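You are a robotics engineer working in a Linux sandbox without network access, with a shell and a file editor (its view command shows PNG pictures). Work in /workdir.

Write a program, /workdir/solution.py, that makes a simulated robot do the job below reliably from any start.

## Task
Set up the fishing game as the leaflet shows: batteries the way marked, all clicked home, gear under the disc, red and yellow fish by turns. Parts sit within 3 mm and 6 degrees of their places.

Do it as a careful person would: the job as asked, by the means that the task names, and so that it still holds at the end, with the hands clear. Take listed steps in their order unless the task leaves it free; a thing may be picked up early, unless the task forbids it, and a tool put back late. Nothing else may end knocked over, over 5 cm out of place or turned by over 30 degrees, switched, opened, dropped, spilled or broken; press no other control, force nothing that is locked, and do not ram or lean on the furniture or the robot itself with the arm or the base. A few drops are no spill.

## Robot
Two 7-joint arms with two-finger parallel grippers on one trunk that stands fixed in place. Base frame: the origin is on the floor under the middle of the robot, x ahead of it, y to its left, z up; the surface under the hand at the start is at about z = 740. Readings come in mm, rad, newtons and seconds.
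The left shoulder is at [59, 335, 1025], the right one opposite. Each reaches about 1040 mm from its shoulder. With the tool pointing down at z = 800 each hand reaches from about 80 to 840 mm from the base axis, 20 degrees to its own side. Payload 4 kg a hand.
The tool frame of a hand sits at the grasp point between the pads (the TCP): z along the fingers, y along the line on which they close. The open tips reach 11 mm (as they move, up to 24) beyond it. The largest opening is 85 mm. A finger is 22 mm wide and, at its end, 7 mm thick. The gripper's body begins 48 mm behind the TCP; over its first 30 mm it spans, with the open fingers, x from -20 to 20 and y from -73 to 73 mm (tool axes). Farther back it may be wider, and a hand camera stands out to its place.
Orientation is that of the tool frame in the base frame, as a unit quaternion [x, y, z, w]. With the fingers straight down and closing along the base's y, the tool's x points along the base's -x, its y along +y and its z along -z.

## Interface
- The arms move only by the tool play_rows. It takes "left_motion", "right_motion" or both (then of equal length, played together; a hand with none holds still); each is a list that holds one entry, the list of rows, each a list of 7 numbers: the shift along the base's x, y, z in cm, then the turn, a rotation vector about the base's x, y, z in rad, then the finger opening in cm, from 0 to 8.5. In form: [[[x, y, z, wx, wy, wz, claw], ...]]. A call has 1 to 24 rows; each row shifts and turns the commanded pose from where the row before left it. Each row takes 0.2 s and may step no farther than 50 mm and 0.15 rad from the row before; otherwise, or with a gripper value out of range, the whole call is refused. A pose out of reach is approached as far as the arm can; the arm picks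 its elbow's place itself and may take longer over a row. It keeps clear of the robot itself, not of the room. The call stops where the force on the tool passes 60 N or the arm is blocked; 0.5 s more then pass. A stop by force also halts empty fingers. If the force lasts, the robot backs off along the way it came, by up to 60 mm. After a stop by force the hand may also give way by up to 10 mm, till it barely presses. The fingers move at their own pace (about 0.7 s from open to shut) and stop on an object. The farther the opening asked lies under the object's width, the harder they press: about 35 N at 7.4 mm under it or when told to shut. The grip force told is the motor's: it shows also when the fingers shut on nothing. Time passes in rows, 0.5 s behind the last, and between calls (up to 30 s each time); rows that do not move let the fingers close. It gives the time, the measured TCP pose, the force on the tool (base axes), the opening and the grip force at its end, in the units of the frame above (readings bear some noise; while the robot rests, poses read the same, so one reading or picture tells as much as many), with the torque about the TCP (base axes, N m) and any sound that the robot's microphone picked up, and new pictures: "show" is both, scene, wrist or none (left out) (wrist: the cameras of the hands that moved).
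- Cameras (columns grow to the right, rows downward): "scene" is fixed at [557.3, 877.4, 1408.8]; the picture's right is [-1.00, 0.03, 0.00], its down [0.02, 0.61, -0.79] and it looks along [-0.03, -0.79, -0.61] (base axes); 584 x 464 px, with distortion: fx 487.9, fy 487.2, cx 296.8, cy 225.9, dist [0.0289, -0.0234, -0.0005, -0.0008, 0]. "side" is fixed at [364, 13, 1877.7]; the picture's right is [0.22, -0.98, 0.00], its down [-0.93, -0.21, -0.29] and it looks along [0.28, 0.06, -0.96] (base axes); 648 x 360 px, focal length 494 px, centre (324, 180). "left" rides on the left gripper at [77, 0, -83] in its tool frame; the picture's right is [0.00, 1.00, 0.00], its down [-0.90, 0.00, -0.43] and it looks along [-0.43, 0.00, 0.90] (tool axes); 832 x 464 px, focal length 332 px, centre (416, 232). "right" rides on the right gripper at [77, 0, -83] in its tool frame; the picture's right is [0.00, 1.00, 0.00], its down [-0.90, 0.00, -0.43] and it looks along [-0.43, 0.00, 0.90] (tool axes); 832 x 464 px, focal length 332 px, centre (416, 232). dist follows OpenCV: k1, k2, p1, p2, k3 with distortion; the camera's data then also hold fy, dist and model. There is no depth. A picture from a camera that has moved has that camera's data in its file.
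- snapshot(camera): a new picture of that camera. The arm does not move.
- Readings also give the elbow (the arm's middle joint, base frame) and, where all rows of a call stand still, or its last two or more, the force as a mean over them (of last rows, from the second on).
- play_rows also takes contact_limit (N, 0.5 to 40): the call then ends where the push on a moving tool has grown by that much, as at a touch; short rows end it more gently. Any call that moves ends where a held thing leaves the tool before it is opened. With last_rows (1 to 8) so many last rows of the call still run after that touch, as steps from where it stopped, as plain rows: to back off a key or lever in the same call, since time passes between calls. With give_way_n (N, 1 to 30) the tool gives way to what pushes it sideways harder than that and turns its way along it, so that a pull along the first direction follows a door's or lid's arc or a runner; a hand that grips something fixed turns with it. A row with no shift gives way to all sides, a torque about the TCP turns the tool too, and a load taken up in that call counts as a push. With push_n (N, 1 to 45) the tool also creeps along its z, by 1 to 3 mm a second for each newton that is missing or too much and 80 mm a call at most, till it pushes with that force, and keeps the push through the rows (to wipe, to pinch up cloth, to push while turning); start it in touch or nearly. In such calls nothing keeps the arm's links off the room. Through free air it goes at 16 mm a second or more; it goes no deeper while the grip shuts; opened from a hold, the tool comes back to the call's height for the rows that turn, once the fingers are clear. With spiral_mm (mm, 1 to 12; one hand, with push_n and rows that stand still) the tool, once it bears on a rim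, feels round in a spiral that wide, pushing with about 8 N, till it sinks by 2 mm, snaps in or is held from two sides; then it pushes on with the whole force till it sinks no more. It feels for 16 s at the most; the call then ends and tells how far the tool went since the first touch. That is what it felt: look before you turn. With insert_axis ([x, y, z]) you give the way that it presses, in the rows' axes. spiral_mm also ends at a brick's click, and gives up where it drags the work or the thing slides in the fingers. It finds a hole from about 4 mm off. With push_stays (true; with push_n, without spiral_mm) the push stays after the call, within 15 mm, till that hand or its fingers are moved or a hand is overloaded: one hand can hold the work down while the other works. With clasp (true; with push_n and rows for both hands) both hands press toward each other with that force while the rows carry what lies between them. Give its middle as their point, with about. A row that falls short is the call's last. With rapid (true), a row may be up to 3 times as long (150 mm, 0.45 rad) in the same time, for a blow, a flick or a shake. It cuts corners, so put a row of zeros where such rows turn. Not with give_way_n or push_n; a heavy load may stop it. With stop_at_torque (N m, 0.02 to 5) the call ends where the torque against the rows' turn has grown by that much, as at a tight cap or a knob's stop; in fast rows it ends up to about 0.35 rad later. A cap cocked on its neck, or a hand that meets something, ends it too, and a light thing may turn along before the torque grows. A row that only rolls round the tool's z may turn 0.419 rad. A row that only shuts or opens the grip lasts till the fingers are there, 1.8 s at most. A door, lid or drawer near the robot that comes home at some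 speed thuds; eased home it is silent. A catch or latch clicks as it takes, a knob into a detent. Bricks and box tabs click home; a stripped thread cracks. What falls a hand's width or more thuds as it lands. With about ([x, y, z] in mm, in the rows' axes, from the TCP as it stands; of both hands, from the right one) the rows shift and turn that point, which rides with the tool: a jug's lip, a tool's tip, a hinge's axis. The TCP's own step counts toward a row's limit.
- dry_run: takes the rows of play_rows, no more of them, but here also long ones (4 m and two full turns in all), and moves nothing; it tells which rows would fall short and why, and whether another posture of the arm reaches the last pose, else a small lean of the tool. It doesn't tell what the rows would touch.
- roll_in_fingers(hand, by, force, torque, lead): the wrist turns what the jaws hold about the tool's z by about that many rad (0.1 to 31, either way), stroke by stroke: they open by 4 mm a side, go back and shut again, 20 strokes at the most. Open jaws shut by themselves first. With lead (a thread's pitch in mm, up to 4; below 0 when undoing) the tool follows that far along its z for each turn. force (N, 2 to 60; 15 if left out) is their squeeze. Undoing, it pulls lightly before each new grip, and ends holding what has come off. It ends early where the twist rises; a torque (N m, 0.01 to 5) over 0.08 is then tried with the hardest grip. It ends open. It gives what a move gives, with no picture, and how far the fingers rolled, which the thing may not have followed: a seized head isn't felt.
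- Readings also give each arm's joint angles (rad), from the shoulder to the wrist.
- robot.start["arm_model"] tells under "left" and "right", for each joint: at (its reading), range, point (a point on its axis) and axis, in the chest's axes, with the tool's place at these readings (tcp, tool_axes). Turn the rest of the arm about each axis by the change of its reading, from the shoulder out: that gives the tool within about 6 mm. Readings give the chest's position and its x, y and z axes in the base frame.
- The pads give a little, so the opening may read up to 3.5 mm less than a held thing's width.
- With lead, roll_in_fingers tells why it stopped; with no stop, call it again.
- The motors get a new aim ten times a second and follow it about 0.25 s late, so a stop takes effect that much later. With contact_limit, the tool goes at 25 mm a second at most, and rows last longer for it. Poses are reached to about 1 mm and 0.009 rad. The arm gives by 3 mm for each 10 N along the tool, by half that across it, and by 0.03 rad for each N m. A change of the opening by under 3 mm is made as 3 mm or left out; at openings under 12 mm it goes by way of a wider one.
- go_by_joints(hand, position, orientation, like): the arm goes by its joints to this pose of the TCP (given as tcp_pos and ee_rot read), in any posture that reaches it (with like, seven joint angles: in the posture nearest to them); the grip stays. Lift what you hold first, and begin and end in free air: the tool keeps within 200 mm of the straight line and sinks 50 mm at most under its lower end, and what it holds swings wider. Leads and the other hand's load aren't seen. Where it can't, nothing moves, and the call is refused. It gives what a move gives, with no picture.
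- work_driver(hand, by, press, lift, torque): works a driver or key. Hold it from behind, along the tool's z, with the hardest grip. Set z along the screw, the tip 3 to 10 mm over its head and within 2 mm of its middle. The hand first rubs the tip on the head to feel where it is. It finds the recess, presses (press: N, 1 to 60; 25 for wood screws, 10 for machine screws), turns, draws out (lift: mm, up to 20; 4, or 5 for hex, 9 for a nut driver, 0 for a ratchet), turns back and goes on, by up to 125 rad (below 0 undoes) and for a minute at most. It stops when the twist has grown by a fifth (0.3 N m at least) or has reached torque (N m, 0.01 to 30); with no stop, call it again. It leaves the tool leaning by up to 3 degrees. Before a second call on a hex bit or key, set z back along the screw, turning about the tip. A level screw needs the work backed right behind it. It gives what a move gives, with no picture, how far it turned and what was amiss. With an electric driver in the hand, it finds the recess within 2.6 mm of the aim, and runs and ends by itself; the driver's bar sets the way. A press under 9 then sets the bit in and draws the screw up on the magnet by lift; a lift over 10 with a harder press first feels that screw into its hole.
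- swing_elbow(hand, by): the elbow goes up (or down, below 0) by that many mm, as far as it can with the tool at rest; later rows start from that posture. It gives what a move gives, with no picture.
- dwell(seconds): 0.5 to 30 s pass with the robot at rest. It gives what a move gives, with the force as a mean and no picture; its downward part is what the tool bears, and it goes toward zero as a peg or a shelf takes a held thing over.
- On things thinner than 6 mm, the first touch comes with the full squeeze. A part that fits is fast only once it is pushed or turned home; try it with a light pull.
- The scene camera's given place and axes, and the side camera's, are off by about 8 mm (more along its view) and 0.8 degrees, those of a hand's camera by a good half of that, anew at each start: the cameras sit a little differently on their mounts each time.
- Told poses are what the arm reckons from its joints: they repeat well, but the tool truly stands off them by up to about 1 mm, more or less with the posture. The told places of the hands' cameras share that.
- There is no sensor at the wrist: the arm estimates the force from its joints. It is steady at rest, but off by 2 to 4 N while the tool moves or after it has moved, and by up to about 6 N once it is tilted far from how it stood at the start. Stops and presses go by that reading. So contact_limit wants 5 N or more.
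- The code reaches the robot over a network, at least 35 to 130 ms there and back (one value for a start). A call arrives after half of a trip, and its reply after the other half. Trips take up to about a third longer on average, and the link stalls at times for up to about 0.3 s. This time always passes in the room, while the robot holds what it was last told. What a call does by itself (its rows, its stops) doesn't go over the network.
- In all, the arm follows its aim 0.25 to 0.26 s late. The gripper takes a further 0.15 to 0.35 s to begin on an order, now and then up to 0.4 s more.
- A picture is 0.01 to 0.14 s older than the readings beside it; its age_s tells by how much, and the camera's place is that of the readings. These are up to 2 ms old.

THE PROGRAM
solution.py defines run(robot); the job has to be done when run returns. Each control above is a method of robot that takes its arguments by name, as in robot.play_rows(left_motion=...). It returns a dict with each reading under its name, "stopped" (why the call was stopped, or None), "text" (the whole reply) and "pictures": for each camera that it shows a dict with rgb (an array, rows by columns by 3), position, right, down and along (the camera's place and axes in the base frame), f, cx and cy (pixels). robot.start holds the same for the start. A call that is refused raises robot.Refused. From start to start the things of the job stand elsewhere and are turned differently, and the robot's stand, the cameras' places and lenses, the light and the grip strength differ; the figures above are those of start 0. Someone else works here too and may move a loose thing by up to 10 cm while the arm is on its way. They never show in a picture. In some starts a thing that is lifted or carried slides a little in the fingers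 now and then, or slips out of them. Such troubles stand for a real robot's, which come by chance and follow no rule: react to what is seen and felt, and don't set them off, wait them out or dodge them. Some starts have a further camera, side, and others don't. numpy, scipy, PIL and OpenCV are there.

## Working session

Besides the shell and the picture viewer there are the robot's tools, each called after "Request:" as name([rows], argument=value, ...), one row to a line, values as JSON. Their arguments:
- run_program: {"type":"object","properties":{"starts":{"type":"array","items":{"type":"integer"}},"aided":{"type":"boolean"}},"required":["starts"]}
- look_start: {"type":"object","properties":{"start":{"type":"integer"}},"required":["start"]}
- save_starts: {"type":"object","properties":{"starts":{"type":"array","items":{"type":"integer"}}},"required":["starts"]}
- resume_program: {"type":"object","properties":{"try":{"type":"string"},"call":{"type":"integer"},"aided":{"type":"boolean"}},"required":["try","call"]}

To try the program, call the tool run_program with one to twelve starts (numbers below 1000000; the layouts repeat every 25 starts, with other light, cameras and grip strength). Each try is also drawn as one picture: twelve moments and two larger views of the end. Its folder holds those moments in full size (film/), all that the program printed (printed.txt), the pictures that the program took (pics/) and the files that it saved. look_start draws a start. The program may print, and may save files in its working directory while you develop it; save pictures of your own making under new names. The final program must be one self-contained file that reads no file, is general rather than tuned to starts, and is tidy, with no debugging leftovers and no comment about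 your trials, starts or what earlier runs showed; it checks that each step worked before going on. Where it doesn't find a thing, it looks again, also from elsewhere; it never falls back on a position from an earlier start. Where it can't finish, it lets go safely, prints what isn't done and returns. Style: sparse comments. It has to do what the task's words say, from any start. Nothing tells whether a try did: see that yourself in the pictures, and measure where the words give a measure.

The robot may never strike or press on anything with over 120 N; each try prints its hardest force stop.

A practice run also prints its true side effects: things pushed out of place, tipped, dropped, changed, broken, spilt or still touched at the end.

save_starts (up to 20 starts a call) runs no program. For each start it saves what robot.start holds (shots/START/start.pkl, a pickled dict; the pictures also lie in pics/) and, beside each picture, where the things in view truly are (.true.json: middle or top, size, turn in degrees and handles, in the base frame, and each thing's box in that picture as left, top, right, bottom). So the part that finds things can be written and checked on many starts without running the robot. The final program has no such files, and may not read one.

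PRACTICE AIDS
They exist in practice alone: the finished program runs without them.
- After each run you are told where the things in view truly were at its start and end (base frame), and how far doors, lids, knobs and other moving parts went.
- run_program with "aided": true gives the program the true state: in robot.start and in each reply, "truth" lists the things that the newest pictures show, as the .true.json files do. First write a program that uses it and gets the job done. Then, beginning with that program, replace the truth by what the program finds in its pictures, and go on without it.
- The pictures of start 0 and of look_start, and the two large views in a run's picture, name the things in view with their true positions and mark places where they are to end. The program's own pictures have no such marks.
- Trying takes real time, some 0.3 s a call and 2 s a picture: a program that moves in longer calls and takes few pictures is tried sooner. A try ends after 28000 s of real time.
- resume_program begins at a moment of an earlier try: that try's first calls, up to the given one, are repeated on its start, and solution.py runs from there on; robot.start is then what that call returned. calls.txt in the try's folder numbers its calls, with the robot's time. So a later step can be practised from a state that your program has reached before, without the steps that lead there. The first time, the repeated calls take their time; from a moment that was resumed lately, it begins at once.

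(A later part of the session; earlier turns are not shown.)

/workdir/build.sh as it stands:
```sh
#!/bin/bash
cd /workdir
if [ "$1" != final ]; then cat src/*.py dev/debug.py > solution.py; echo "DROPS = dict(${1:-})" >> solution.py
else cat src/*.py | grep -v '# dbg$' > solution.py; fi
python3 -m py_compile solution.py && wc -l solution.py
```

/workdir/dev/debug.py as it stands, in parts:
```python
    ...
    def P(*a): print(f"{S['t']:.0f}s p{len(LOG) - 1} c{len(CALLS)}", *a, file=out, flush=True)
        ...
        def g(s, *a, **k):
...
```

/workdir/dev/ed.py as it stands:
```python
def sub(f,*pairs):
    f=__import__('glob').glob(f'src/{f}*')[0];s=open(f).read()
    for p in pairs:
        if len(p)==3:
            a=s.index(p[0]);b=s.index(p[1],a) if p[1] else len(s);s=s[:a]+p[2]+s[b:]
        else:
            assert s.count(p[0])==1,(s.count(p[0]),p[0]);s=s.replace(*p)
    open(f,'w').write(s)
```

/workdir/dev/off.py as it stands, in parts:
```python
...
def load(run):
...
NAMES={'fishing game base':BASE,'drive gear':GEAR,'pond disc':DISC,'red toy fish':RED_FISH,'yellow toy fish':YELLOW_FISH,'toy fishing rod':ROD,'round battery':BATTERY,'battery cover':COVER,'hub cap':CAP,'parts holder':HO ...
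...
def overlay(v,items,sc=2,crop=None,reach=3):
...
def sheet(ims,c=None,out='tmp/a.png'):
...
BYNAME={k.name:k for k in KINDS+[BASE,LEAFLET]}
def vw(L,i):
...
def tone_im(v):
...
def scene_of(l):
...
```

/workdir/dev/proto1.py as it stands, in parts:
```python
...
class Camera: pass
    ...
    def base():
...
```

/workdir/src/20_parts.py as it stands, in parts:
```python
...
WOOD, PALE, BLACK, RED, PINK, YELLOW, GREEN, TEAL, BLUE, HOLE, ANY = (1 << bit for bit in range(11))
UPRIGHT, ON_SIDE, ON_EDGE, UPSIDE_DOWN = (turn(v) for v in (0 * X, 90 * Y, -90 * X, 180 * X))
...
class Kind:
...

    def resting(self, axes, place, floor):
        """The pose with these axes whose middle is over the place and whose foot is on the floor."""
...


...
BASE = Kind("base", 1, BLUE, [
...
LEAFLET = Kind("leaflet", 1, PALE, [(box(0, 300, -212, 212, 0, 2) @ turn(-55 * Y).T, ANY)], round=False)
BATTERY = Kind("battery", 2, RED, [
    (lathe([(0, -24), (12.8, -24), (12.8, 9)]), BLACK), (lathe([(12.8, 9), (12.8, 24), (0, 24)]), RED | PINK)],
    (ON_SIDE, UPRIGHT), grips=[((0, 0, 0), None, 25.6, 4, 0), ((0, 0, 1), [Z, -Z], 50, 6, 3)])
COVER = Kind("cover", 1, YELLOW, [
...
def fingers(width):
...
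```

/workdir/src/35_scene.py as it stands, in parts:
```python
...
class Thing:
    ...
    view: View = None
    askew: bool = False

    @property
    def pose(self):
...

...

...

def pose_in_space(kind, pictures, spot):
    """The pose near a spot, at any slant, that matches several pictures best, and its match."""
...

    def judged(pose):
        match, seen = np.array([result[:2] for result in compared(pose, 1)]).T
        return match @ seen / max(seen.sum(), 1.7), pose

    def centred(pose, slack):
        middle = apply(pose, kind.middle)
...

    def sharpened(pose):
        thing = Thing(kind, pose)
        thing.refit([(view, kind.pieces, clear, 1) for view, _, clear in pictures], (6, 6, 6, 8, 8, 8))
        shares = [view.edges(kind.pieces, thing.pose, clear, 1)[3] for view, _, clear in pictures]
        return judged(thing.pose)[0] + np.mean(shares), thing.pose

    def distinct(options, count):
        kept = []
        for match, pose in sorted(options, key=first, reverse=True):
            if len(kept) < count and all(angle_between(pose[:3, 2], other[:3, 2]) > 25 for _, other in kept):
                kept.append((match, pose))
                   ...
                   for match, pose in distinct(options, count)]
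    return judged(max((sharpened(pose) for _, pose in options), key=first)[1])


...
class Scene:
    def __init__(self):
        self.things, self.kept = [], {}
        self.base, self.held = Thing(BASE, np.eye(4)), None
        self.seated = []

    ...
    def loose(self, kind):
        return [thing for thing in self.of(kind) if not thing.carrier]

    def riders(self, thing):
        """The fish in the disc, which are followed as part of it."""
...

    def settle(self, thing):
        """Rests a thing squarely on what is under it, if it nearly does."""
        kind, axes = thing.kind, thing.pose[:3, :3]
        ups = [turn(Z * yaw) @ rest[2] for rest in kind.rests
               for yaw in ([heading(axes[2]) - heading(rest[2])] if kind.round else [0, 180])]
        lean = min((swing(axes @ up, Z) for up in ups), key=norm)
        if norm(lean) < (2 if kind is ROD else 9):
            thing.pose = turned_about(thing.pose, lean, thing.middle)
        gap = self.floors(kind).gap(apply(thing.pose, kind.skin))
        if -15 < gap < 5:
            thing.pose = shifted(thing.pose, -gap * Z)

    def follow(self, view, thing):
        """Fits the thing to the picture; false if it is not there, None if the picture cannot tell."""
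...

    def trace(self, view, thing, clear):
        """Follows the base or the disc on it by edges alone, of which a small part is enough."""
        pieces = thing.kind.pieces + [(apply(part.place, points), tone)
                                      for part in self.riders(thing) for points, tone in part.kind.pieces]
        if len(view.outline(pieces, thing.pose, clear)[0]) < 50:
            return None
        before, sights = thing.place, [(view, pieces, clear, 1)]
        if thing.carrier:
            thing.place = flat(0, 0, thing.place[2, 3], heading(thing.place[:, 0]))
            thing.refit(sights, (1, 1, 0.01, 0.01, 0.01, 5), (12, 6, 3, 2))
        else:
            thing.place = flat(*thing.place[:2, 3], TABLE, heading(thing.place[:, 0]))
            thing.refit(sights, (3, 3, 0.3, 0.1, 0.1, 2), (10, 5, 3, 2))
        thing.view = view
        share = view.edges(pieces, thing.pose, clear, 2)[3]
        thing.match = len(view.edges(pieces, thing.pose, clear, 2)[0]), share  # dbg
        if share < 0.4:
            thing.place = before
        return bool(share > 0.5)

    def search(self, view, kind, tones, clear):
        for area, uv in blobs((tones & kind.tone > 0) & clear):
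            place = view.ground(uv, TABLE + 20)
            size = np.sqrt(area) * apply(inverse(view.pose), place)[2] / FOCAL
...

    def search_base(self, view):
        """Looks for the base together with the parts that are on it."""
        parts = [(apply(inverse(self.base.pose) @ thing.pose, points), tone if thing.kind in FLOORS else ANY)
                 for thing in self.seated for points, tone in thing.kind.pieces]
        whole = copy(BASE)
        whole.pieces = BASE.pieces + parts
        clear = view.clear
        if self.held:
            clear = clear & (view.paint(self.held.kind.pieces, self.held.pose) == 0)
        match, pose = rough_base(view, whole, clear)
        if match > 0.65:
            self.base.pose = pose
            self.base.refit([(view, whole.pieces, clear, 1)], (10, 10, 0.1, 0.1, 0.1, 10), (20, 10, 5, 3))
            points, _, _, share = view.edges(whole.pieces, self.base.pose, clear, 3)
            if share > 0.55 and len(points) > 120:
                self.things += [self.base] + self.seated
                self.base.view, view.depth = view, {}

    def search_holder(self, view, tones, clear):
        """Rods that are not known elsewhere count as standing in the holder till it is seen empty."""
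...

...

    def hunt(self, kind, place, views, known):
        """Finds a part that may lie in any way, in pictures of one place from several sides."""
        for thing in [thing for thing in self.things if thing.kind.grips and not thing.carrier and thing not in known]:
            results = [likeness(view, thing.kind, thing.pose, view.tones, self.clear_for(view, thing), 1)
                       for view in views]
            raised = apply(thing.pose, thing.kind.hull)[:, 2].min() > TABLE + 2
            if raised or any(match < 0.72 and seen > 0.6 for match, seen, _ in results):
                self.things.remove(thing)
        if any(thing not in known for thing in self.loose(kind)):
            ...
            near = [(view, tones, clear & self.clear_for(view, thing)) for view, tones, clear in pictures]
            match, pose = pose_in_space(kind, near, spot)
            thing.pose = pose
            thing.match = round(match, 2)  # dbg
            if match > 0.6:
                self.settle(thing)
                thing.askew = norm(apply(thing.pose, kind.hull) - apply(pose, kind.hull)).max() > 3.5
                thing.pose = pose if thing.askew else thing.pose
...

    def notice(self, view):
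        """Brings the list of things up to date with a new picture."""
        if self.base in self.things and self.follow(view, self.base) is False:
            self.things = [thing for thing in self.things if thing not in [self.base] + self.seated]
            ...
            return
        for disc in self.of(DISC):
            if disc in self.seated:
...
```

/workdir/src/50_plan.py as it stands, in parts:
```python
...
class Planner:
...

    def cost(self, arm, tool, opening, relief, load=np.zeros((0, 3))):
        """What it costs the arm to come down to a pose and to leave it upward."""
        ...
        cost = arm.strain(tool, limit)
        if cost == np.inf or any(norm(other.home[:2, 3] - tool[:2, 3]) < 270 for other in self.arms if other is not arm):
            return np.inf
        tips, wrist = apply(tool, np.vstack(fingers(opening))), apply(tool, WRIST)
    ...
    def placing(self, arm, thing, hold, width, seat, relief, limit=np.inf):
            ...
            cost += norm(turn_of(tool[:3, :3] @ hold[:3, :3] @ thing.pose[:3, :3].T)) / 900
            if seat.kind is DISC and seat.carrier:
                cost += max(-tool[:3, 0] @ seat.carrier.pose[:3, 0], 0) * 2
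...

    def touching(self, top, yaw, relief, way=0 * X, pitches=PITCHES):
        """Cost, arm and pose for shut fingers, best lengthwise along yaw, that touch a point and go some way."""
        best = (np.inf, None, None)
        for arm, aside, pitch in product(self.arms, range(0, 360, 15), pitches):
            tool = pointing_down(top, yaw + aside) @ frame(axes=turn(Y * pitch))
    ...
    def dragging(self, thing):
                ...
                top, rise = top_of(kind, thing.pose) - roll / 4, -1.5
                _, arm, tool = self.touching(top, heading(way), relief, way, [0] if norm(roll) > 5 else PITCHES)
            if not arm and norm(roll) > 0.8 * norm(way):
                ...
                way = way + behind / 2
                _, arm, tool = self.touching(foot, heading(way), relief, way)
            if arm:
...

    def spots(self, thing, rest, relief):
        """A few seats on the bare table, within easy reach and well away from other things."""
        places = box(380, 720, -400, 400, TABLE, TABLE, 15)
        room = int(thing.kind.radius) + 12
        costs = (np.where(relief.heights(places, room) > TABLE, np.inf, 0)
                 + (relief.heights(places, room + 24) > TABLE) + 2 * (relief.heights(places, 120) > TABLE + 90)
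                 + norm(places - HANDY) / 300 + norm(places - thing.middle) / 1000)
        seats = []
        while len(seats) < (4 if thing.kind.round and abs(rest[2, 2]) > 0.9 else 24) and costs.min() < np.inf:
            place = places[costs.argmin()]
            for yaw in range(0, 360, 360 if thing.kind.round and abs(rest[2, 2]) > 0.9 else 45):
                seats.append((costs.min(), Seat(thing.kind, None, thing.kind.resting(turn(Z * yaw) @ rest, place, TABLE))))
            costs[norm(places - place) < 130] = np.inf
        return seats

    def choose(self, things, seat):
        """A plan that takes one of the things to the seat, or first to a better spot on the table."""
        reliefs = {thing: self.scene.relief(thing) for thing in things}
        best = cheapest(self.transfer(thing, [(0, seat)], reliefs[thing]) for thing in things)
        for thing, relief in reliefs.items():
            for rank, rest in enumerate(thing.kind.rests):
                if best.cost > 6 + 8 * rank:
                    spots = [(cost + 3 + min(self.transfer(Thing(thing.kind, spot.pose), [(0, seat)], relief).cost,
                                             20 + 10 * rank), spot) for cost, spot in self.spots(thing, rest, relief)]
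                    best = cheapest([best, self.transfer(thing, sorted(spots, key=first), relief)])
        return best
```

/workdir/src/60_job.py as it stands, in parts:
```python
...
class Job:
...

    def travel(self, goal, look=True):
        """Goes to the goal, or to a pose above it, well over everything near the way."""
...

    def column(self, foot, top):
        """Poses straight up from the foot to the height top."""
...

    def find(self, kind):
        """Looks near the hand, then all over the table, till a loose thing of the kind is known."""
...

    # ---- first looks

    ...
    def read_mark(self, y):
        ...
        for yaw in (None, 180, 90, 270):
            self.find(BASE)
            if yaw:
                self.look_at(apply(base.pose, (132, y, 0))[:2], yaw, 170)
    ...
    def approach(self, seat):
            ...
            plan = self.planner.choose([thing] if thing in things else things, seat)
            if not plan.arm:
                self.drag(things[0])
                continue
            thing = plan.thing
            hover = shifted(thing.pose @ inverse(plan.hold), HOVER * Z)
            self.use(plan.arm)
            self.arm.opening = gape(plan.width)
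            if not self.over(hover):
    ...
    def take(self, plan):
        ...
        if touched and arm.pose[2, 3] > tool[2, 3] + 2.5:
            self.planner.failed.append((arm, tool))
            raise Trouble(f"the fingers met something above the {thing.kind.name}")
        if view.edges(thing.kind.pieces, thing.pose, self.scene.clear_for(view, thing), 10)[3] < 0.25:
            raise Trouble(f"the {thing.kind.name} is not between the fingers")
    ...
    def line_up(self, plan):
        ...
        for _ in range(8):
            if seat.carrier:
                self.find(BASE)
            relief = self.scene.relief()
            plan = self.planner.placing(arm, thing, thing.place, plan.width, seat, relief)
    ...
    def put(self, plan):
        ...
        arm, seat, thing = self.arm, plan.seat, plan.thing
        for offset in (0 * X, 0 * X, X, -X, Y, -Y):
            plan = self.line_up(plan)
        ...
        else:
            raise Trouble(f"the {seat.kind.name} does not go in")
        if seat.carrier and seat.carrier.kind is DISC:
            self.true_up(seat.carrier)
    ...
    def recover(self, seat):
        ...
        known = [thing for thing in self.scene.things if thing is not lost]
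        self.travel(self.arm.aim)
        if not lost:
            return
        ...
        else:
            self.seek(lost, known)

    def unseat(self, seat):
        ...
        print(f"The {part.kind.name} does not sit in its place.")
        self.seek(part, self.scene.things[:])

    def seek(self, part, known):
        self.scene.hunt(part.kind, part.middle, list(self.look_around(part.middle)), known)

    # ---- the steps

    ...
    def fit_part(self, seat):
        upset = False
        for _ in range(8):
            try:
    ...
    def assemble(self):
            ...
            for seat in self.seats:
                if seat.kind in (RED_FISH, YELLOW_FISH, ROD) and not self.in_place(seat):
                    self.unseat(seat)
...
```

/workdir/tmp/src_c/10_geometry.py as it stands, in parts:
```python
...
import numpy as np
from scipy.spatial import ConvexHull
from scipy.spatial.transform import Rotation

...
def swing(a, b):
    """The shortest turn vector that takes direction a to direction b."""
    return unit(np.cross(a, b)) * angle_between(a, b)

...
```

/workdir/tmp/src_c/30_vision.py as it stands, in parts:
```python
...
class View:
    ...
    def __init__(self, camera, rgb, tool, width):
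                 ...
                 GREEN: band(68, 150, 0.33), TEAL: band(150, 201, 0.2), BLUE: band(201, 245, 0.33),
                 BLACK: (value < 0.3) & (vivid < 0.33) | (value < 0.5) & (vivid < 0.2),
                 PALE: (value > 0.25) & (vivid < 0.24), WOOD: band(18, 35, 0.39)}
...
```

```bash
cd /workdir && cat > tmp/e.py <<'EOF'
exec(open('dev/ed.py').read())
sub('20',
 ("""BATTERY = Kind("battery", 2, RED, [""","""BATTERY = Kind("battery", 2, RED | BLACK, ["""),
 ("    (ON_SIDE, UPRIGHT), grips","    (ON_SIDE, UPRIGHT, UPSIDE_DOWN), grips"),
 ("""    def resting(self""","""    def righting(self, axes):
        \"\"\"The smallest turn that brings these axes to one of the rests.\"\"\"
        ups = [turn(Z * yaw) @ rest[2] for rest in self.rests
               for yaw in ([heading(axes[2]) - heading(rest[2])] if self.round else [0, 180])]
        return min((swing(axes @ up, Z) for up in ups), key=norm)

    def resting(self"""))
sub('10',
 ("    return unit(np.cross(a, b)) * angle_between(a, b)","    return unit(np.cross(a, b) + 1e-9 * X) * angle_between(a, b)"))
sub('35',
 ("    askew: bool = False\n","    askew: bool = False\n    doubted: bool = False\n"),
 ("def pose_in_space(kind, pictures, spot):","def pose_in_space(kind, pictures, spot, floors):"),
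 ("""        return match @ seen / max(seen.sum(), 1.7), pose
""","""        skin = apply(pose, kind.skin[::7])
        gaps = skin[:, 2] - floors.heights(skin)
        unlikely = 2 * np.mean(gaps < -3) + np.clip((gaps.min() - 4) / 60, 0, 0.15) + norm(kind.righting(pose[:3, :3])) / 700
        return match @ seen / max(seen.sum(), 1.7) - unlikely, pose
"""),
 ("if not thing.carrier]\n\n    def riders","if not thing.carrier and not thing.doubted]\n\n    def riders"),
 ("    def settle(self","    def follow(self",'''    def settle(self, thing):
        """Rests a thing squarely on what is under it, if it nearly does."""
        kind, axes = thing.kind, thing.pose[:3, :3]
        lean = kind.righting(axes)
        if norm(lean) < (2 if kind is ROD and axes[2, 2] < 0.5 else 9):
            thing.pose = turned_about(thing.pose, lean, thing.middle)
        gap = self.floors(kind).gap(apply(thing.pose, kind.skin))
        if -15 < gap < (25 if kind is ROD and axes[2, 2] > 0.98 else 5):
            thing.pose = shifted(thing.pose, -gap * Z)

'''),
 ("    def trace(self","    def search(self",'''    def trace(self, view, thing, clear):
        """Follows the base or the disc on it by edges alone, of which a small part is enough."""
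        pieces = thing.kind.pieces + [(apply(part.place, points), tone)
                                      for part in self.riders(thing) for points, tone in part.kind.pieces]
        if len(view.outline(pieces, thing.pose, clear)[0]) < 50:
            return None
        before, sights = thing.place, [(view, pieces, clear, 1)]
        for spin in (0, 7, -7, 14, -14, 21, -21, 28, -28) if thing.carrier else [0]:
            if thing.carrier:
                thing.place = flat(0, 0, before[2, 3], heading(before[:, 0]) + spin)
                thing.refit(sights, (1, 1, 0.01, 0.01, 0.01, 5), (12, 6, 3, 2))
            else:
                thing.place = flat(*before[:2, 3], TABLE, heading(before[:, 0]))
                thing.refit(sights, (3, 3, 0.3, 0.1, 0.1, 2), (10, 5, 3, 2))
            points, _, _, share = view.edges(pieces, thing.pose, clear, 2)
            thing.match = len(points), share  # dbg
            if share > 0.5 and (thing.kind.moved(before, thing.place) < 6 or share > 0.62 and len(points) > 90):
                thing.view, thing.doubted = view, False
                return True
        thing.place, thing.doubted = before, True
        return False

'''),
 ("    def search_base(self","    def search_holder(",'''    def search_base(self, view):
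        """Looks for the base together with the parts that are on it."""
        whole, clear = copy(BASE), view.clear
        whole.pieces = BASE.pieces + [
            (apply(inverse(self.base.pose) @ thing.pose, points), tone if thing.kind in FLOORS and tone < HOLE else ANY)
            for thing in self.seated for points, tone in thing.kind.pieces]
        if self.held:
            clear = clear & (view.paint(self.held.kind.pieces, self.held.pose) == 0)
        match, pose = rough_base(view, whole, clear)
        if match > 0.65:
            found = Thing(whole, pose)
            found.refit([(view, whole.pieces, clear, 1)], (10, 10, 0.1, 0.1, 0.1, 10), (20, 10, 5, 3))
            points, _, _, share = view.edges(whole.pieces, found.pose, clear, 3)
            if share > 0.55 and len(points) > 120:
                self.base.pose, self.base.view, self.base.doubted, view.depth = found.pose, view, False, {}
                self.things += [self.base] * (self.base not in self.things)

'''),
 ("Thing(BASE, np.eye(4)), None","Thing(BASE, np.eye(4), doubted=True), None"),
 ("""            results = [likeness(view, thing.kind, thing.pose, view.tones, self.clear_for(view, thing), 1)
                       for view in views]
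            raised = apply(thing.pose, thing.kind.hull)[:, 2].min() > TABLE + 2
            if raised or any(match < 0.72 and seen > 0.6 for match, seen, _ in results):
""","""            raised = apply(thing.pose, thing.kind.hull)[:, 2].min() > TABLE + 2 and thing.kind is not ROD
            if raised or not all(self.bears_out(view, thing) for view in views):
"""),
 ("    def hunt(self","""    def bears_out(self, view, thing):
        clear = self.clear_for(view, thing)
        match, seen, _ = likeness(view, thing.kind, thing.pose, view.tones, clear, 1)
        return seen < 0.6 or match > 0.65 and view.edges(thing.kind.pieces, thing.pose, clear, 3)[3] > 0.45

    def hunt(self"""),
 ("pose_in_space(kind, near, spot)","pose_in_space(kind, near, spot, self.floors(kind))"),
 ("            if match > 0.6:\n                self.settle","            if match > 0.55:\n                self.settle"),
 ("norm(apply(thing.pose, kind.hull) - apply(pose, kind.hull)).max() > 3.5","kind.moved(pose, thing.pose) > 3.5"),
 ("""        if self.base in self.things and self.follow""","        for disc in self.of(DISC):","""        if self.base in self.things:
            self.follow(view, self.base)
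        if self.base.doubted:
            self.search_base(view)
        if self.base.doubted:
            return
"""))
sub('20',("""    def righting(self""","""    def moved(self, start, end):
        return norm(apply(end, self.hull) - apply(start, self.hull)).max()

    def righting(self"""))
sub('50',
 ("""            if seat.kind is DISC and seat.carrier:""","""            cost += (angle_between(tool[:3, 2], -Z) / 50) ** 4
            if seat.kind is DISC and seat.carrier:"""),
 ("relief, way, [0] if norm(roll) > 5 else PITCHES)","relief, way)"),
 ("way=0 * X, pitches=PITCHES):","way=0 * X):"),("range(0, 360, 15), pitches):","range(0, 360, 15), PITCHES):"),
 ("    def spots(self",None,'''    def spots(self, thing, rest, relief):
        """A few seats on the bare table, with their costs, within easy reach and well away from other things."""
        places = box(380, 720, -400, 400, TABLE, TABLE, 15)
        room = int(thing.kind.radius) + 12
        costs = (np.where(relief.heights(places, room) > TABLE, np.inf, 0)
                 + (relief.heights(places, room + 24) > TABLE) + 2 * (relief.heights(places, 120) > TABLE + 90)
                 + norm(places - HANDY) / 300 + norm(places - thing.middle) / 1000)
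        yaws = [0] if thing.kind.round and abs(rest[2, 2]) > 0.9 else range(0, 360, 45)
        seats = []
        while len(seats) < max(3 * len(yaws), 4) and costs.min() < np.inf:
            place = places[costs.argmin()]
            seats += [(costs.min(), Seat(thing.kind, None, thing.kind.resting(turn(Z * yaw) @ rest, place, TABLE)))
                      for yaw in yaws]
            costs[norm(places - place) < 130] = np.inf
        return seats

    def choose(self, things, seat):
        """A plan that takes one of the things to the seat, or first to a better spot on the table."""
        reliefs = {thing: self.scene.relief(thing) for thing in things}
        best = cheapest(self.transfer(thing, [(0, seat)], reliefs[thing]) for thing in things)
        for thing, relief in reliefs.items():
            onward = [(0, seat)]
            for rank, rest in enumerate(thing.kind.rests):
                if best.cost > 6 + 8 * rank:
                    spots = [(cost + 3 + min(self.transfer(Thing(thing.kind, spot.pose), onward, relief).cost,
                                             25 + 10 * rank), spot) for cost, spot in self.spots(thing, rest, relief)]
                    spots.sort(key=first)
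                    onward += spots[:3]
                    best = cheapest([best, self.transfer(thing, spots, relief)])
        return best

    def clearing(self, thing):
        """A plan that takes a loose neighbour of the thing away from it."""
        near = [other for other in self.scene.things if other.kind.grips and not other.carrier
                and 0 < norm((other.middle - thing.middle)[:2]) < thing.kind.radius + other.kind.radius + 25]
        plans = []
        for other in near:
            relief = self.scene.relief(other)
            spots = self.spots(other, turn(other.kind.righting(other.pose[:3, :3])) @ other.pose[:3, :3], relief)
            plans.append(self.transfer(other, [(cost + norm(other.middle - thing.middle) / 10, spot) for cost, spot in spots
                                               if norm(spot.pose[:3, 3] - thing.middle) > 170], relief))
        return cheapest(plans)

    def routes(self, start, end, radius):
        """Turning points for a carried part, best first: its way should be short, low and over the bare table."""
        relief, corners = self.scene.relief(), np.vstack([(start + end) / 2, box(380, 700, -480, 480, 0, 0, 40)])
        along, costs = np.linspace(0, 1, 25)[:, None, None], 0
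        for tip in (start, end):
            points = (corners + along * (tip - corners)).reshape(-1, 3)
            heights = relief.heights(points, int(radius) + 35) - TABLE
            near = relief.heights(points, int(radius) + 65) > TABLE + 5
            costs += norm((tip - corners)[:, :2]) * (1 + heights / 40 + (heights > 5) + near).reshape(25, -1).mean(0)
        return corners[np.argsort(costs)]

'''))
sub('60',
 ("    def travel(self","    def column(",'''    def way_to(self, goal):
        """Poses that lead to the goal, with a part in the hand by way of a detour if that is the safer."""
        arm, held = self.arm, self.scene.held
        if held and norm(goal[:2, 3] - arm.aim[:2, 3]) > 80:
            start, end = (apply(pose @ held.place, held.kind.middle) for pose in (arm.aim, goal))
            radius = norm((apply(held.pose, held.kind.hull) - held.middle)[:, :2]).max()
            for corner in self.planner.routes(start, end, radius)[:15]:
                out, back = norm((corner - start)[:2]), norm((end - corner)[:2])
                poses = arm.path([goal], 29 * norm((end - start)[:2]) / (out + back))
                aside = (corner - (back * start + out * end) / (out + back)) * (1, 1, 0)
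                parts = np.interp(np.linspace(0, out + back, len(poses) + 1), (0, out, out + back), (0, 1, 0))
                poses = [shifted(pose, part * aside) for pose, part in zip(poses, parts[1:])]
                if all(self.planner.has_room(arm, pose) and arm.strain(arm.eased(pose), 1.1) < np.inf for pose in poses):
                    return poses
        return arm.path([goal], 29)

    def travel(self, goal, look=True):
        """Goes to the goal, or to a pose above it, over all that is near the way or may be moved there."""
        arm, relief = self.arm, self.scene.relief()
        movable = Relief([thing for thing in self.scene.things
                          if thing.kind.grips and not thing.carrier and thing.middle[2] < TABLE + 40])
        body = np.vstack([WRIST[::2], *fingers(round(arm.opening))])
        if self.scene.held:
            body = np.vstack([body, apply(self.scene.held.place, self.scene.held.kind.hull)])
        poses = [arm.aim] + self.way_to(goal)
        for _ in range(2):
            overlaps = [max(relief.overlap(apply(pose, body), 30), movable.overlap(apply(pose, body), 100))
                        for pose in poses]
            needs = np.array(poses)[:, 2, 3] + np.maximum(np.add(overlaps, 18), 0)
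            tops = np.minimum(np.maximum.accumulate(needs), np.maximum.accumulate(needs[::-1])[::-1])
            poses = [arm.eased(shifted(pose, (top - pose[2, 3]) * Z))
                     for pose, top in zip(poses, maximum_filter1d(tops, 5))]
        self.go(*self.column(arm.aim, poses[0][2, 3]), *poses, look=look)
        arm.raise_elbow()

'''),
 ("    def find(self","    # ---- first looks",'''    def searching(self, kind):
        """Looks near the hand, then all over the table, at last closely and from several sides."""
        here = self.arm.pose[:2, 3]
        spots = sorted((np.array((x, y)) for x in (420, 720) for y in (-430, -140, 140, 430)),
                       key=lambda spot: norm(spot - here))
        if kind is BASE:
            yield self.look_at(self.scene.base.middle[:2], 180, 250)
        for place, yaw in [(here, 180), (here, 70), (here, 290)] + [(spot, 180) for spot in spots]:
            yield self.look_at(place, yaw, 250)
        for place in spots:
            yield self.seek(kind, place, self.scene.things[:]) if kind.grips else self.look_at(place, 70, 250)

    def find(self, kind):
        for _ in chain([None], self.searching(kind)):
            if self.scene.loose(kind):
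                return self.scene.loose(kind)
        raise Missing(f"no {kind.name} is to be seen")

    def seek(self, kind, place, known):
        self.scene.hunt(kind, place, list(self.look_around(place)), known)

'''),
 ("""
    def seek(self, part, known):
        self.scene.hunt(part.kind, part.middle, list(self.look_around(part.middle)), known)
""",""),
 ("self.seek(lost, known)","self.seek(lost.kind, lost.middle, known)"),
 ("self.seek(part, self.scene.things[:])","self.seek(part.kind, part.middle, self.scene.things[:])"),
 ("""            if not plan.arm:
                self.drag(things[0])
                continue
            thing = plan.thing
""","""            if not plan.arm:
                plan = self.planner.clearing(things[0])
            if not plan.arm:
                self.drag(things[0])
                continue
            thing = plan.thing
"""),
 ("""            if seat.carrier:
                self.find(BASE)
""","""            self.find(BASE)
"""),
 ("for offset in (0 * X, 0 * X, X, -X, Y, -Y):","for offset in (0 * X, 0 * X, X, -X, Y, -Y) if seat.carrier else [0 * X]:"),
 ("""        else:
            raise Trouble(f"the {seat.kind.name} does not go in")""","""        else:
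            self.planner.failed.append((arm, tool))
            raise Trouble(f"the {seat.kind.name} does not go in")"""),
 ("""        self.travel(self.arm.aim)
        if not lost:""","""        for thing in self.scene.things:
            thing.sights = []
        self.travel(self.arm.aim)
        if not lost:"""),
 ("""        upset = False
        for _ in range(8):""","""        upset = False
        for _ in range(12):"""),
 ("ROD) and not self.in_place(seat)","ROD) and seat.part and not self.in_place(seat)"))
sub('50',
 ("""        if cost == np.inf or any(norm(other.home[:2, 3] - tool[:2, 3]) < 270 for other in self.arms if other is not arm):
""","""        if cost == np.inf or not self.has_room(arm, tool):
"""),
 ("""    def cost(self, arm""","""    def has_room(self, arm, tool):
        return all(norm(other.home[:2, 3] - tool[:2, 3]) > 270 for other in self.arms if other is not arm)

    def cost(self, arm"""))
sub('10',("from scipy.spatial import ConvexHull\n","from scipy.ndimage import maximum_filter1d\nfrom scipy.spatial import ConvexHull\n"))
EOF
python tmp/e.py && ./build.sh && cat > dev/rehunt.py <<'EOF'
# replays every hunt of some runs offline, forcing the search in space
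exec(open('dev/off.py').read())
import re
def pp(T): return f"{T[:3, 3].round()} t{angle_between(T[:3, 2], Z):.0f}"
for run in sorted(g[5:] for a in sys.argv[1:] for g in glob.glob(f'runs/{a}')):
    L=load(run)
    for x in open(f'runs/{run}/out.txt'):
        m=re.search(r'p(\d+) c\d+\s+HUNT ([a-z ]+) \[(.*?)\]',x)
        if not m: continue
        i=int(m[1]);kind=BYNAME[m[2]];place=np.array(m[3].split(),float)
        if __import__('os').environ.get('P') and str(i) not in __import__('os').environ['P'].split(','): continue
        if 'base' not in dict(L[i]['things']): continue
        sc=scene_of(L[i]);sc.base.doubted=False;views=[vw(L,j) for j in (i-2,i-1,i)]
        old=[apply(P,kind.middle) for n,P in L[i-4].get('things',L[i-5].get('things',[])) if n==kind.name]
        sc.things=[t for t in sc.things if t.kind is not kind or any(norm(t.middle-o)<8 for o in old)];known=sc.things[:]
        t=time.time();sc.hunt(kind,place,views,known)
        T=[t for j in (i,i-1,i-2) for t in L[j]['truth'] if NAMES.get(t['name']) is kind];o=[]
        for th in sc.of(kind):
            if th not in known: q=min(T,key=lambda t:norm(t['centre']-th.middle));o+=[th.match,th.askew,pp(th.pose),'d',(th.middle-q['centre']).round(1),'true tilt',q['tilt']]
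        print(run[4:],i,kind.name,f'{time.time()-t:.0f}s',*o,flush=True)
EOF
python dev/rehunt.py '017*' '015*'
```

```text
1969 solution.py
start200 58 disc 15s 0.98 False [610. 218. 740.] t0 d [-0.3  0.1  0.5] true tilt 0
start200 117 rod 14s 0.92 False [ 716. -244.  756.] t90 d [-0.4 -0.1  2.7] true tilt 90
start200 163 rod 0s
start302 17 battery 25s
start302 52 cover 0s
start302 75 disc 13s 0.66 True [563. 114. 777.] t177 d [ 0.2 -0.7 -5. ] true tilt 3
start302 88 hub cap 10s 0.7 False [ 509. -149.  788.] t68 d [-0.  -0.4  1.9] true tilt 68
start302 134 red fish 6s 0.91 False [586. 115. 751.] t88 d [ 0. -0.  0.] true tilt 90
start305 24 battery 7s 0.77 False [ 647. -250.  760.] t72 d [ 0.9  0.3 -0.5] true tilt 79
start305 39 cover 17s 0.71 False [ 513. -437.  761.] t180 d [  0.8   0.3 -15.1] true tilt 0
start305 59 disc 14s 0.92 True [555.  95. 755.] t19 d [ 0.4 -0.  -0.2] true tilt 19
start305 65 disc 0s
start305 79 hub cap 8s 0.86 False [ 785. -355.  740.] t0 d [-0.1 -1.4  0. ] true tilt 0
start305 123 yellow fish 6s 0.94 False [600. 113. 751.] t88 d [-0.4  0.4  0.1] true tilt 90
start305 145 rod 14s
start305 191 rod 14s 0.87 False [412.   2. 746.] t90 d [-0.5 -1.6 -2.1] true tilt 90
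start309 24 battery 7s 0.78 False [ 681. -162.  753.] t90 d [ 0.7  0.  -0.2] true tilt 147
start309 40 cover 20s 0.98 False [ 557. -273.  750.] t0 d [-0.   0.2 -1. ] true tilt 3
start309 80 cover 0s
start309 128 hub cap 9s 0.86 False [805.   9. 740.] t0 d [-0.1  0.5  0. ] true tilt 0
start309 144 red fish 6s 0.9 False [526. 297. 751.] t88 d [-0.9 -0.2  0.1] true tilt 90
start309 174 red fish 6s 0.82 False [461. -53. 790.] t0 d [ 0.7  0.3 -0.4] true tilt 0
start309 206 yellow fish 6s 0.93 False [608. 217. 751.] t88 d [0.2 0.3 0. ] true tilt 90
start309 219 yellow fish 6s 0.92 True [717. 391. 752.] t95 d [-0.5  0.9 -1.7] true tilt 90
start309 254 rod 0s
start309 271 rod 14s 0.89 False [ 792. -237.  746.] t84 d [-0.2 -0.3  3.7] true tilt 86
```

```bash
cd /workdir && cat > tmp/e.py <<'EOF'
exec(open('dev/ed.py').read())
sub('35',
 ("""        skin = apply(pose, kind.skin[::7])""","    def centred(","""        return match @ seen / max(seen.sum(), 1.7), pose

"""),
 ("    def sharpened(pose):","    def distinct(",'''    def sharpened(pose):
        thing = Thing(kind, pose)
        thing.refit([(view, kind.pieces, clear, 1) for view, _, clear in pictures], (6, 6, 6, 8, 8, 8))
        shares = [view.edges(kind.pieces, thing.pose, clear, 1)[3] for view, _, clear in pictures]
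        skin = apply(thing.pose, kind.skin)
        gaps = skin[:, 2] - floors.heights(skin)
        unlikely = 3 * np.mean(gaps < -3) + np.clip((gaps.min() - 3) / 30, 0, 0.25)
        return judged(thing.pose)[0] + np.mean(shares) - unlikely - norm(kind.righting(pose[:3, :3])) / 700, thing.pose

'''))
EOF
python tmp/e.py; P=75,39,40,174,88 python dev/rehunt.py '017*'; cat > tmp/t.py <<'EOF'
exec(open('dev/off.py').read())
L=load('017_start302');ims=[];t2=[]
for i in (14,15,16,17,32,33):
    T=[t for t in L[i]['truth'] if t['name']=='round battery' and t['centre'][1]<-350]
    if not T: continue
    v=vw(L,i);uv=v.project(np.array(T[0]['centre']));P=frame(T[0]['centre'],UPSIDE_DOWN)
    print(i,likeness(v,BATTERY,P,v.tones,v.clear,4)[:2])
    ims.append(overlay(v,[],3,(*uv,90,90)));t2.append(cv2.resize(cv2.getRectSubPix(tone_im(v),(90,90),tuple(map(float,uv.round()+.5))),None,fx=3,fy=3,interpolation=0))
    c=cv2.cvtColor(v.rgb,cv2.COLOR_RGB2HSV)
    e=unit((v.pose[:3,3]-P[:3,3])*(1,1,0));print('   ',[sample(c,v.project(np.array([P[:3,3]+q])))[0].round(2).tolist() for q in (24*Z,12.8*e+8*Z)])
sheet(ims+t2,len(ims))
EOF
python tmp/t.py | sed 's/\([0-9]\.[0-9][0-9]\)[0-9]*/\1/g'
```

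```text
start302 75 disc 16s 0.97 True [563. 113. 742.] t3 d [ 0.2 -0.4  0.8] true tilt 3
start302 88 hub cap 9s 0.81 False [ 509. -149.  787.] t68 d [-0.1 -0.4  1.7] true tilt 68
start305 39 cover 19s 0.95 True [ 513. -436.  739.] t3 d [ 0.5 -0.2 -1.5] true tilt 0
start309 40 cover 19s 0.98 True [ 557. -273.  772.] t177 d [  0.3   0.6 -15.2] true tilt 3
start309 174 red fish 6s 0.79 False [460. -53. 830.] t176 d [-1.2  0.7  0. ] true tilt 0
14 (np.float64(0.46), np.float64(0.99))
    [[35.45, 0.18, 0.34], [38.65, 0.38, 0.28]]
15 (np.float64(0.53), np.float64(0.99))
    [[43.43, 0.20, 0.30], [37.97, 0.40, 0.27]]
16 (np.float64(0.41), np.float64(0.99))
    [[37.56, 0.20, 0.36], [38.52, 0.33, 0.18]]
17 (np.float64(0.57), np.float64(0.99))
    [[40.50, 0.20, 0.36], [37.18, 0.37, 0.21]]
32 (np.float64(0.0), np.float64(0.0))
    [[0.0, 0.0, 0.0], [0.0, 0.0, 0.0]]
33 (np.float64(0.44), np.float64(0.99))
    [[37.43, 0.11, 0.40], [37.02, 0.40, 0.15]]
```

View /workdir/tmp/a.png

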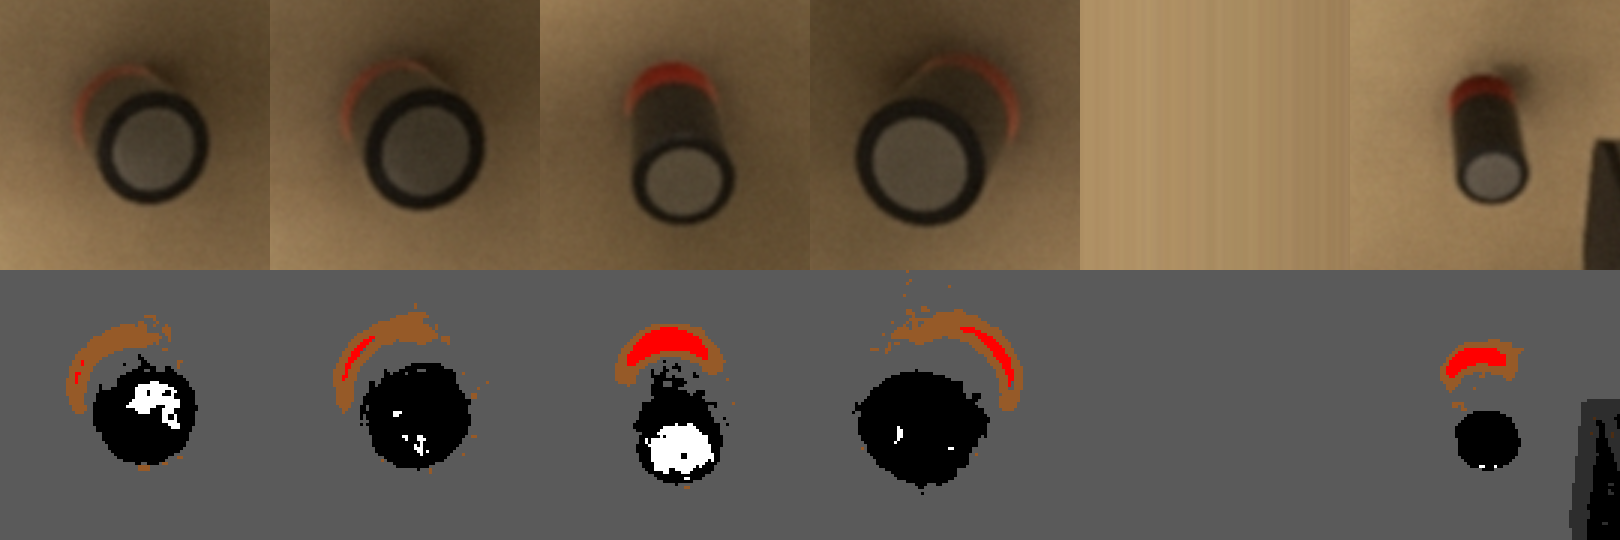

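```bash
cd /workdir && cat > tmp/e.py <<'EOF'
exec(open('dev/ed.py').read())
sub('35',
 ("""    return judged(max((sharpened(pose) for _, pose in options), key=first)[1])
""","""    flip = turned_about(np.eye(4), 180 * X, Z * (kind.pieces[0][0].min(0) + kind.pieces[0][0].max(0)) / 2)
    poses = [pose for _, pose in options] + [max(options, key=first)[1] @ flip]
    return judged(max(map(sharpened, poses), key=first)[1])
"""))
sub('30',("(value < 0.3) & (vivid < 0.33) | (value < 0.5) & (vivid < 0.2)","(value < 0.5) & (vivid < np.interp(value, (0.2, 0.3, 0.4), (0.42, 0.33, 0.24)))"))
EOF
cat dev/track.py | head -30; cat dev/acc.py; python tmp/e.py; P=17,75,39,40,174,88 python dev/rehunt.py '017*'
```

```text
exec(open('dev/off.py').read())
ims=[]
for s in map(int,sys.argv[1:]):
    L=load(f'007_start{s}');cams=cams_for(s);S=Scene()
    V=[mk(l,cams) for l in L];S.things+=find_leaflet([v for v in V if v.l['tag'] in('start','in','base','out')])
    print('START',s,S.things[0].pose[:2,3])
    for i,v in enumerate(V):
        before=list(S.things);t=time.time();S.notice(v);t=time.time()-t;msg=[]
        for th in before:
            if th not in S.things:
                e=err(th,v.l['truth']);ok=e and norm(e[0])<8 and e[1]<15
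                msg.append(f"{'LOST' if ok else '-'}{th.kind.name}")
                if ok: ims.append(overlay(v,[(th.kind.pieces,th.pose)],2,[*v.project(th.middle),120,120]))
        for th in S.things:
            if th.view is v:
                e=err(th,v.l['truth']);bad=not e or norm(e[0])>3.5 or e[1]>5 or (not th.kind.round and abs(wrap(e[2],180))>3)
                if bad and th not in before: ims.append(overlay(v,[(th.kind.pieces,th.pose)],2,[*v.project(th.middle),120,120]))
                if bad or NAMES.get(v.l['tag']) is th.kind and norm(th.middle[:2]-v.tool[:2,3])<15: msg.append(f"{'BAD ' if bad else ''}{th.kind.name}{np.round(th.match,2) if th not in before else ''} {e and (e[0].round(1).tolist(),round(e[1]),round(e[2]))}")
        if msg: print(i,v.l['tag'][:6],round(t,1),len(S.things),'; '.join(msg))
    print('yaws',[(t.kind.name[:5],round(err(t,L[1]['truth'])[2])) for t in S.things if t.kind.marks is not None])
    print('missing',[(k.name,len(S.of(k))) for k in KINDS if len(S.of(k))!=k.count])
if ims: sheet(ims[:35])
# accuracy of follow() in near views against truth, along tool x / y
exec(open('dev/off.py').read())
from collections import defaultdict
R=defaultdict(list);rng=np.random.default_rng(0);bad=[];IMS=[]
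for run in sorted(g[5:] for a in sys.argv[1:] for g in glob.glob(f'runs/{a}')):
    L=load(run)
    for i,l in enumerate(L[:int(__import__('os').environ.get('N',200))]):
        if i<10 or 'things' not in l: continue
        v=vw(L,i);S=Scene();S.things=[Thing(BYNAME[n],P) for n,P in l['things']]
        if not S.of(BASE): continue
        S.base=S.of(BASE)[0];B=S.base.pose
        for th in [t for t in S.things if __import__("os").environ.get("K","") in t.kind.name]:
            k=th.kind;p=apply(inverse(v.tool),th.middle)
            c=[t for t in l['truth'] if NAMES.get(t['name']) is k and norm(t['centre']-th.middle)<8]
            if not c or (c[0]['tilt']>3 and k is not BATTERY): continue
            if k is BASE:
                if norm(p[:2])>120 or p[2]>150: continue
            elif norm(p[:2])>20 or p[2]>150: continue
            T=true_pose(c[0])[1];T=shifted(T,(c[0]['centre'][2]-apply(T,k.middle)[2])*Z*0)
            mode='held' if k.grips and p[2]<(45 if k is not ROD else 85) else 'seat' if T[2,3]>756 else 'table'
            if k is BASE: mode='disc' if any(t.kind is DISC and t.pose[2,3]>775 for t in S.things) else 'table'
            if mode=='held' and min(abs(l['w']-g[2]) for g in k.grips)>2.5: continue
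            keep=th.pose
            if mode=='table' and k is not BATTERY and k is not ROD: T[2,3]=740
            else: T[2,3]=keep[2,3]
            th.pose=shifted(T,np.r_[rng.normal(0,1.5,2),0])
            if mode in('held','seat'): th.attach(Thing(BASE,np.eye(4)))
            f=S.follow(v,th);d=(th.middle-apply(T,k.middle))@v.tool[:3,:3]
            if f is not None: R[k.name,mode].append((*d[:2],f))
            else: R[k.name,mode].append((np.nan,np.nan,np.nan))
            if f is False and (k,mode)!=(BATTERY,"seat") or f and norm(d[:2])>3: bad.append(f"{run}:{i} {k.name} {mode} {f} {d[:2].round(1)}")
            if f is not None and eval(__import__('os').environ.get('SHOW','0')):
                im=overlay(v,[(k.pieces,th.pose,S.clear_for(v,th))],2.4 if k is not COVER else 1.6,[*v.project(th.middle),*[140 if k is not COVER else 210]*2]);cv2.putText(im,f"{run[9:]}:{i} {d[:2].round(1)}",(5,15),0,.5,(255,255,255),1);IMS.append(im)
            th.carrier=None;th.pose=keep
for k,r in sorted(R.items()):
    r=np.array(r,float);g=r[r[:,2]==1,:2]
    if len(g): print(k,len(r),'none',np.isnan(r[:,2]).sum(),'false',(r[:,2]==0).sum(),'mean',g.mean(0),'sd',g.std(0),'max',abs(g).max(0))
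print(*bad[:12],sep='\n')

if IMS: sheet(IMS[::(len(IMS)+19)//20])
start302 17 battery 8s 0.78 True [ 644. -465.  759.] t179 d [ 2.1 -2.3 -4.1] true tilt 91
start302 75 disc 16s 0.97 True [563. 113. 742.] t3 d [ 0.2 -0.4  0.8] true tilt 3
start302 88 hub cap 9s 0.81 False [ 509. -149.  787.] t68 d [-0.1 -0.4  1.7] true tilt 68
start305 39 cover 19s 0.95 True [ 513. -436.  739.] t3 d [ 0.5 -0.2 -1.5] true tilt 0
start309 40 cover 19s 0.98 True [ 557. -271.  750.] t5 d [-0.1  0.1 -0.9] true tilt 3
start309 174 red fish 7s 0.79 False [460. -53. 830.] t176 d [-1.2  0.7  0. ] true tilt 0
```

```bash
cd /workdir && sed 's/^exec(open(.dev\/off.py.).read())/&\nexec(open("src\/35_scene.py").read().replace("        return judged(thing.pose)[0] + np.mean","        print(angle_between(thing.pose[:3,2],Z).round(),thing.middle,judged(thing.pose)[0],shares,unlikely,gaps.min())\\n        return judged(thing.pose)[0] + np.mean"))/' dev/rehunt.py > tmp/t.py; P=174,40 python tmp/t.py '017*309' | sed 's/np.float[0-9]*//g; s/\([0-9]\.[0-9][0-9]\)[0-9]*/\1/g'; K=batt python dev/acc.py '014*' '016*' | cut -c1-200
```

```text
177.0 [ 557.35 -272.37  753.81] 0.98 [(0.58), (0.69), (0.43)] 0.16 -14.75
12.0 [ 557.45 -271.95  762.59] 0.96 [(0.43), (0.50), (0.69)] 0.41 -12.23
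38.0 [ 558.01 -270.22  761.97] 0.94 [(0.31), (0.61), (0.16)] 0.61 -24.70
145.0 [ 558.16 -274.35  747.11] 0.91 [(0.21), (0.17), (0.29)] 1.32 -33.38
51.0 [ 560.32 -271.17  757.07] 0.91 [(0.37), (0.16), (0.20)] 0.89 -38.00
5.0 [ 556.86 -272.92  768.06] 0.98 [(0.41), (0.61), (0.92)] 0.0 -2.42
start309 40 cover 20s 0.98 True [ 557. -271.  750.] t5 d [-0.1  0.1 -0.9] true tilt 3
3.0 [460.02 -52.41 816.12] 0.79 [(0.28), (0.55), (0.53)] 0.10 6.06
176.0 [458.84 -52.31 807.69] 0.79 [(0.56), (0.66), (0.54)] 0.0 -2.32
56.0 [463.41 -51.49 809.3 ] 0.66 [(0.12), (0.46), (0.26)] 0.15 -12.37
124.0 [466.41 -48.73 809.13] 0.67 [(0.08), (0.65), (0.31)] 0.29 -11.53
173.0 [459.59 -52.63 812.13] 0.77 [(0.38), (0.54), (0.65)] 0.0 1.81
start309 174 red fish 7s 0.79 False [460. -53. 830.] t176 d [-1.2  0.7  0. ] true tilt 0
('battery', 'held') 63 none 0 false 2 mean [-0.12  0.08] sd [0.78 0.57] max [2.59 1.26]
('battery', 'seat') 89 none 52 false 0 mean [-0.21  0.13] sd [0.92 0.69] max [2.16 2.23]
('battery', 'table') 17 none 0 false 0 mean [0.03 0.31] sd [0.75 0.51] max [1.77 1.25]
014_start212:20 battery held False [1.8 0.9]
014_start212:22 battery held False [ 0.3 -2.1]
```

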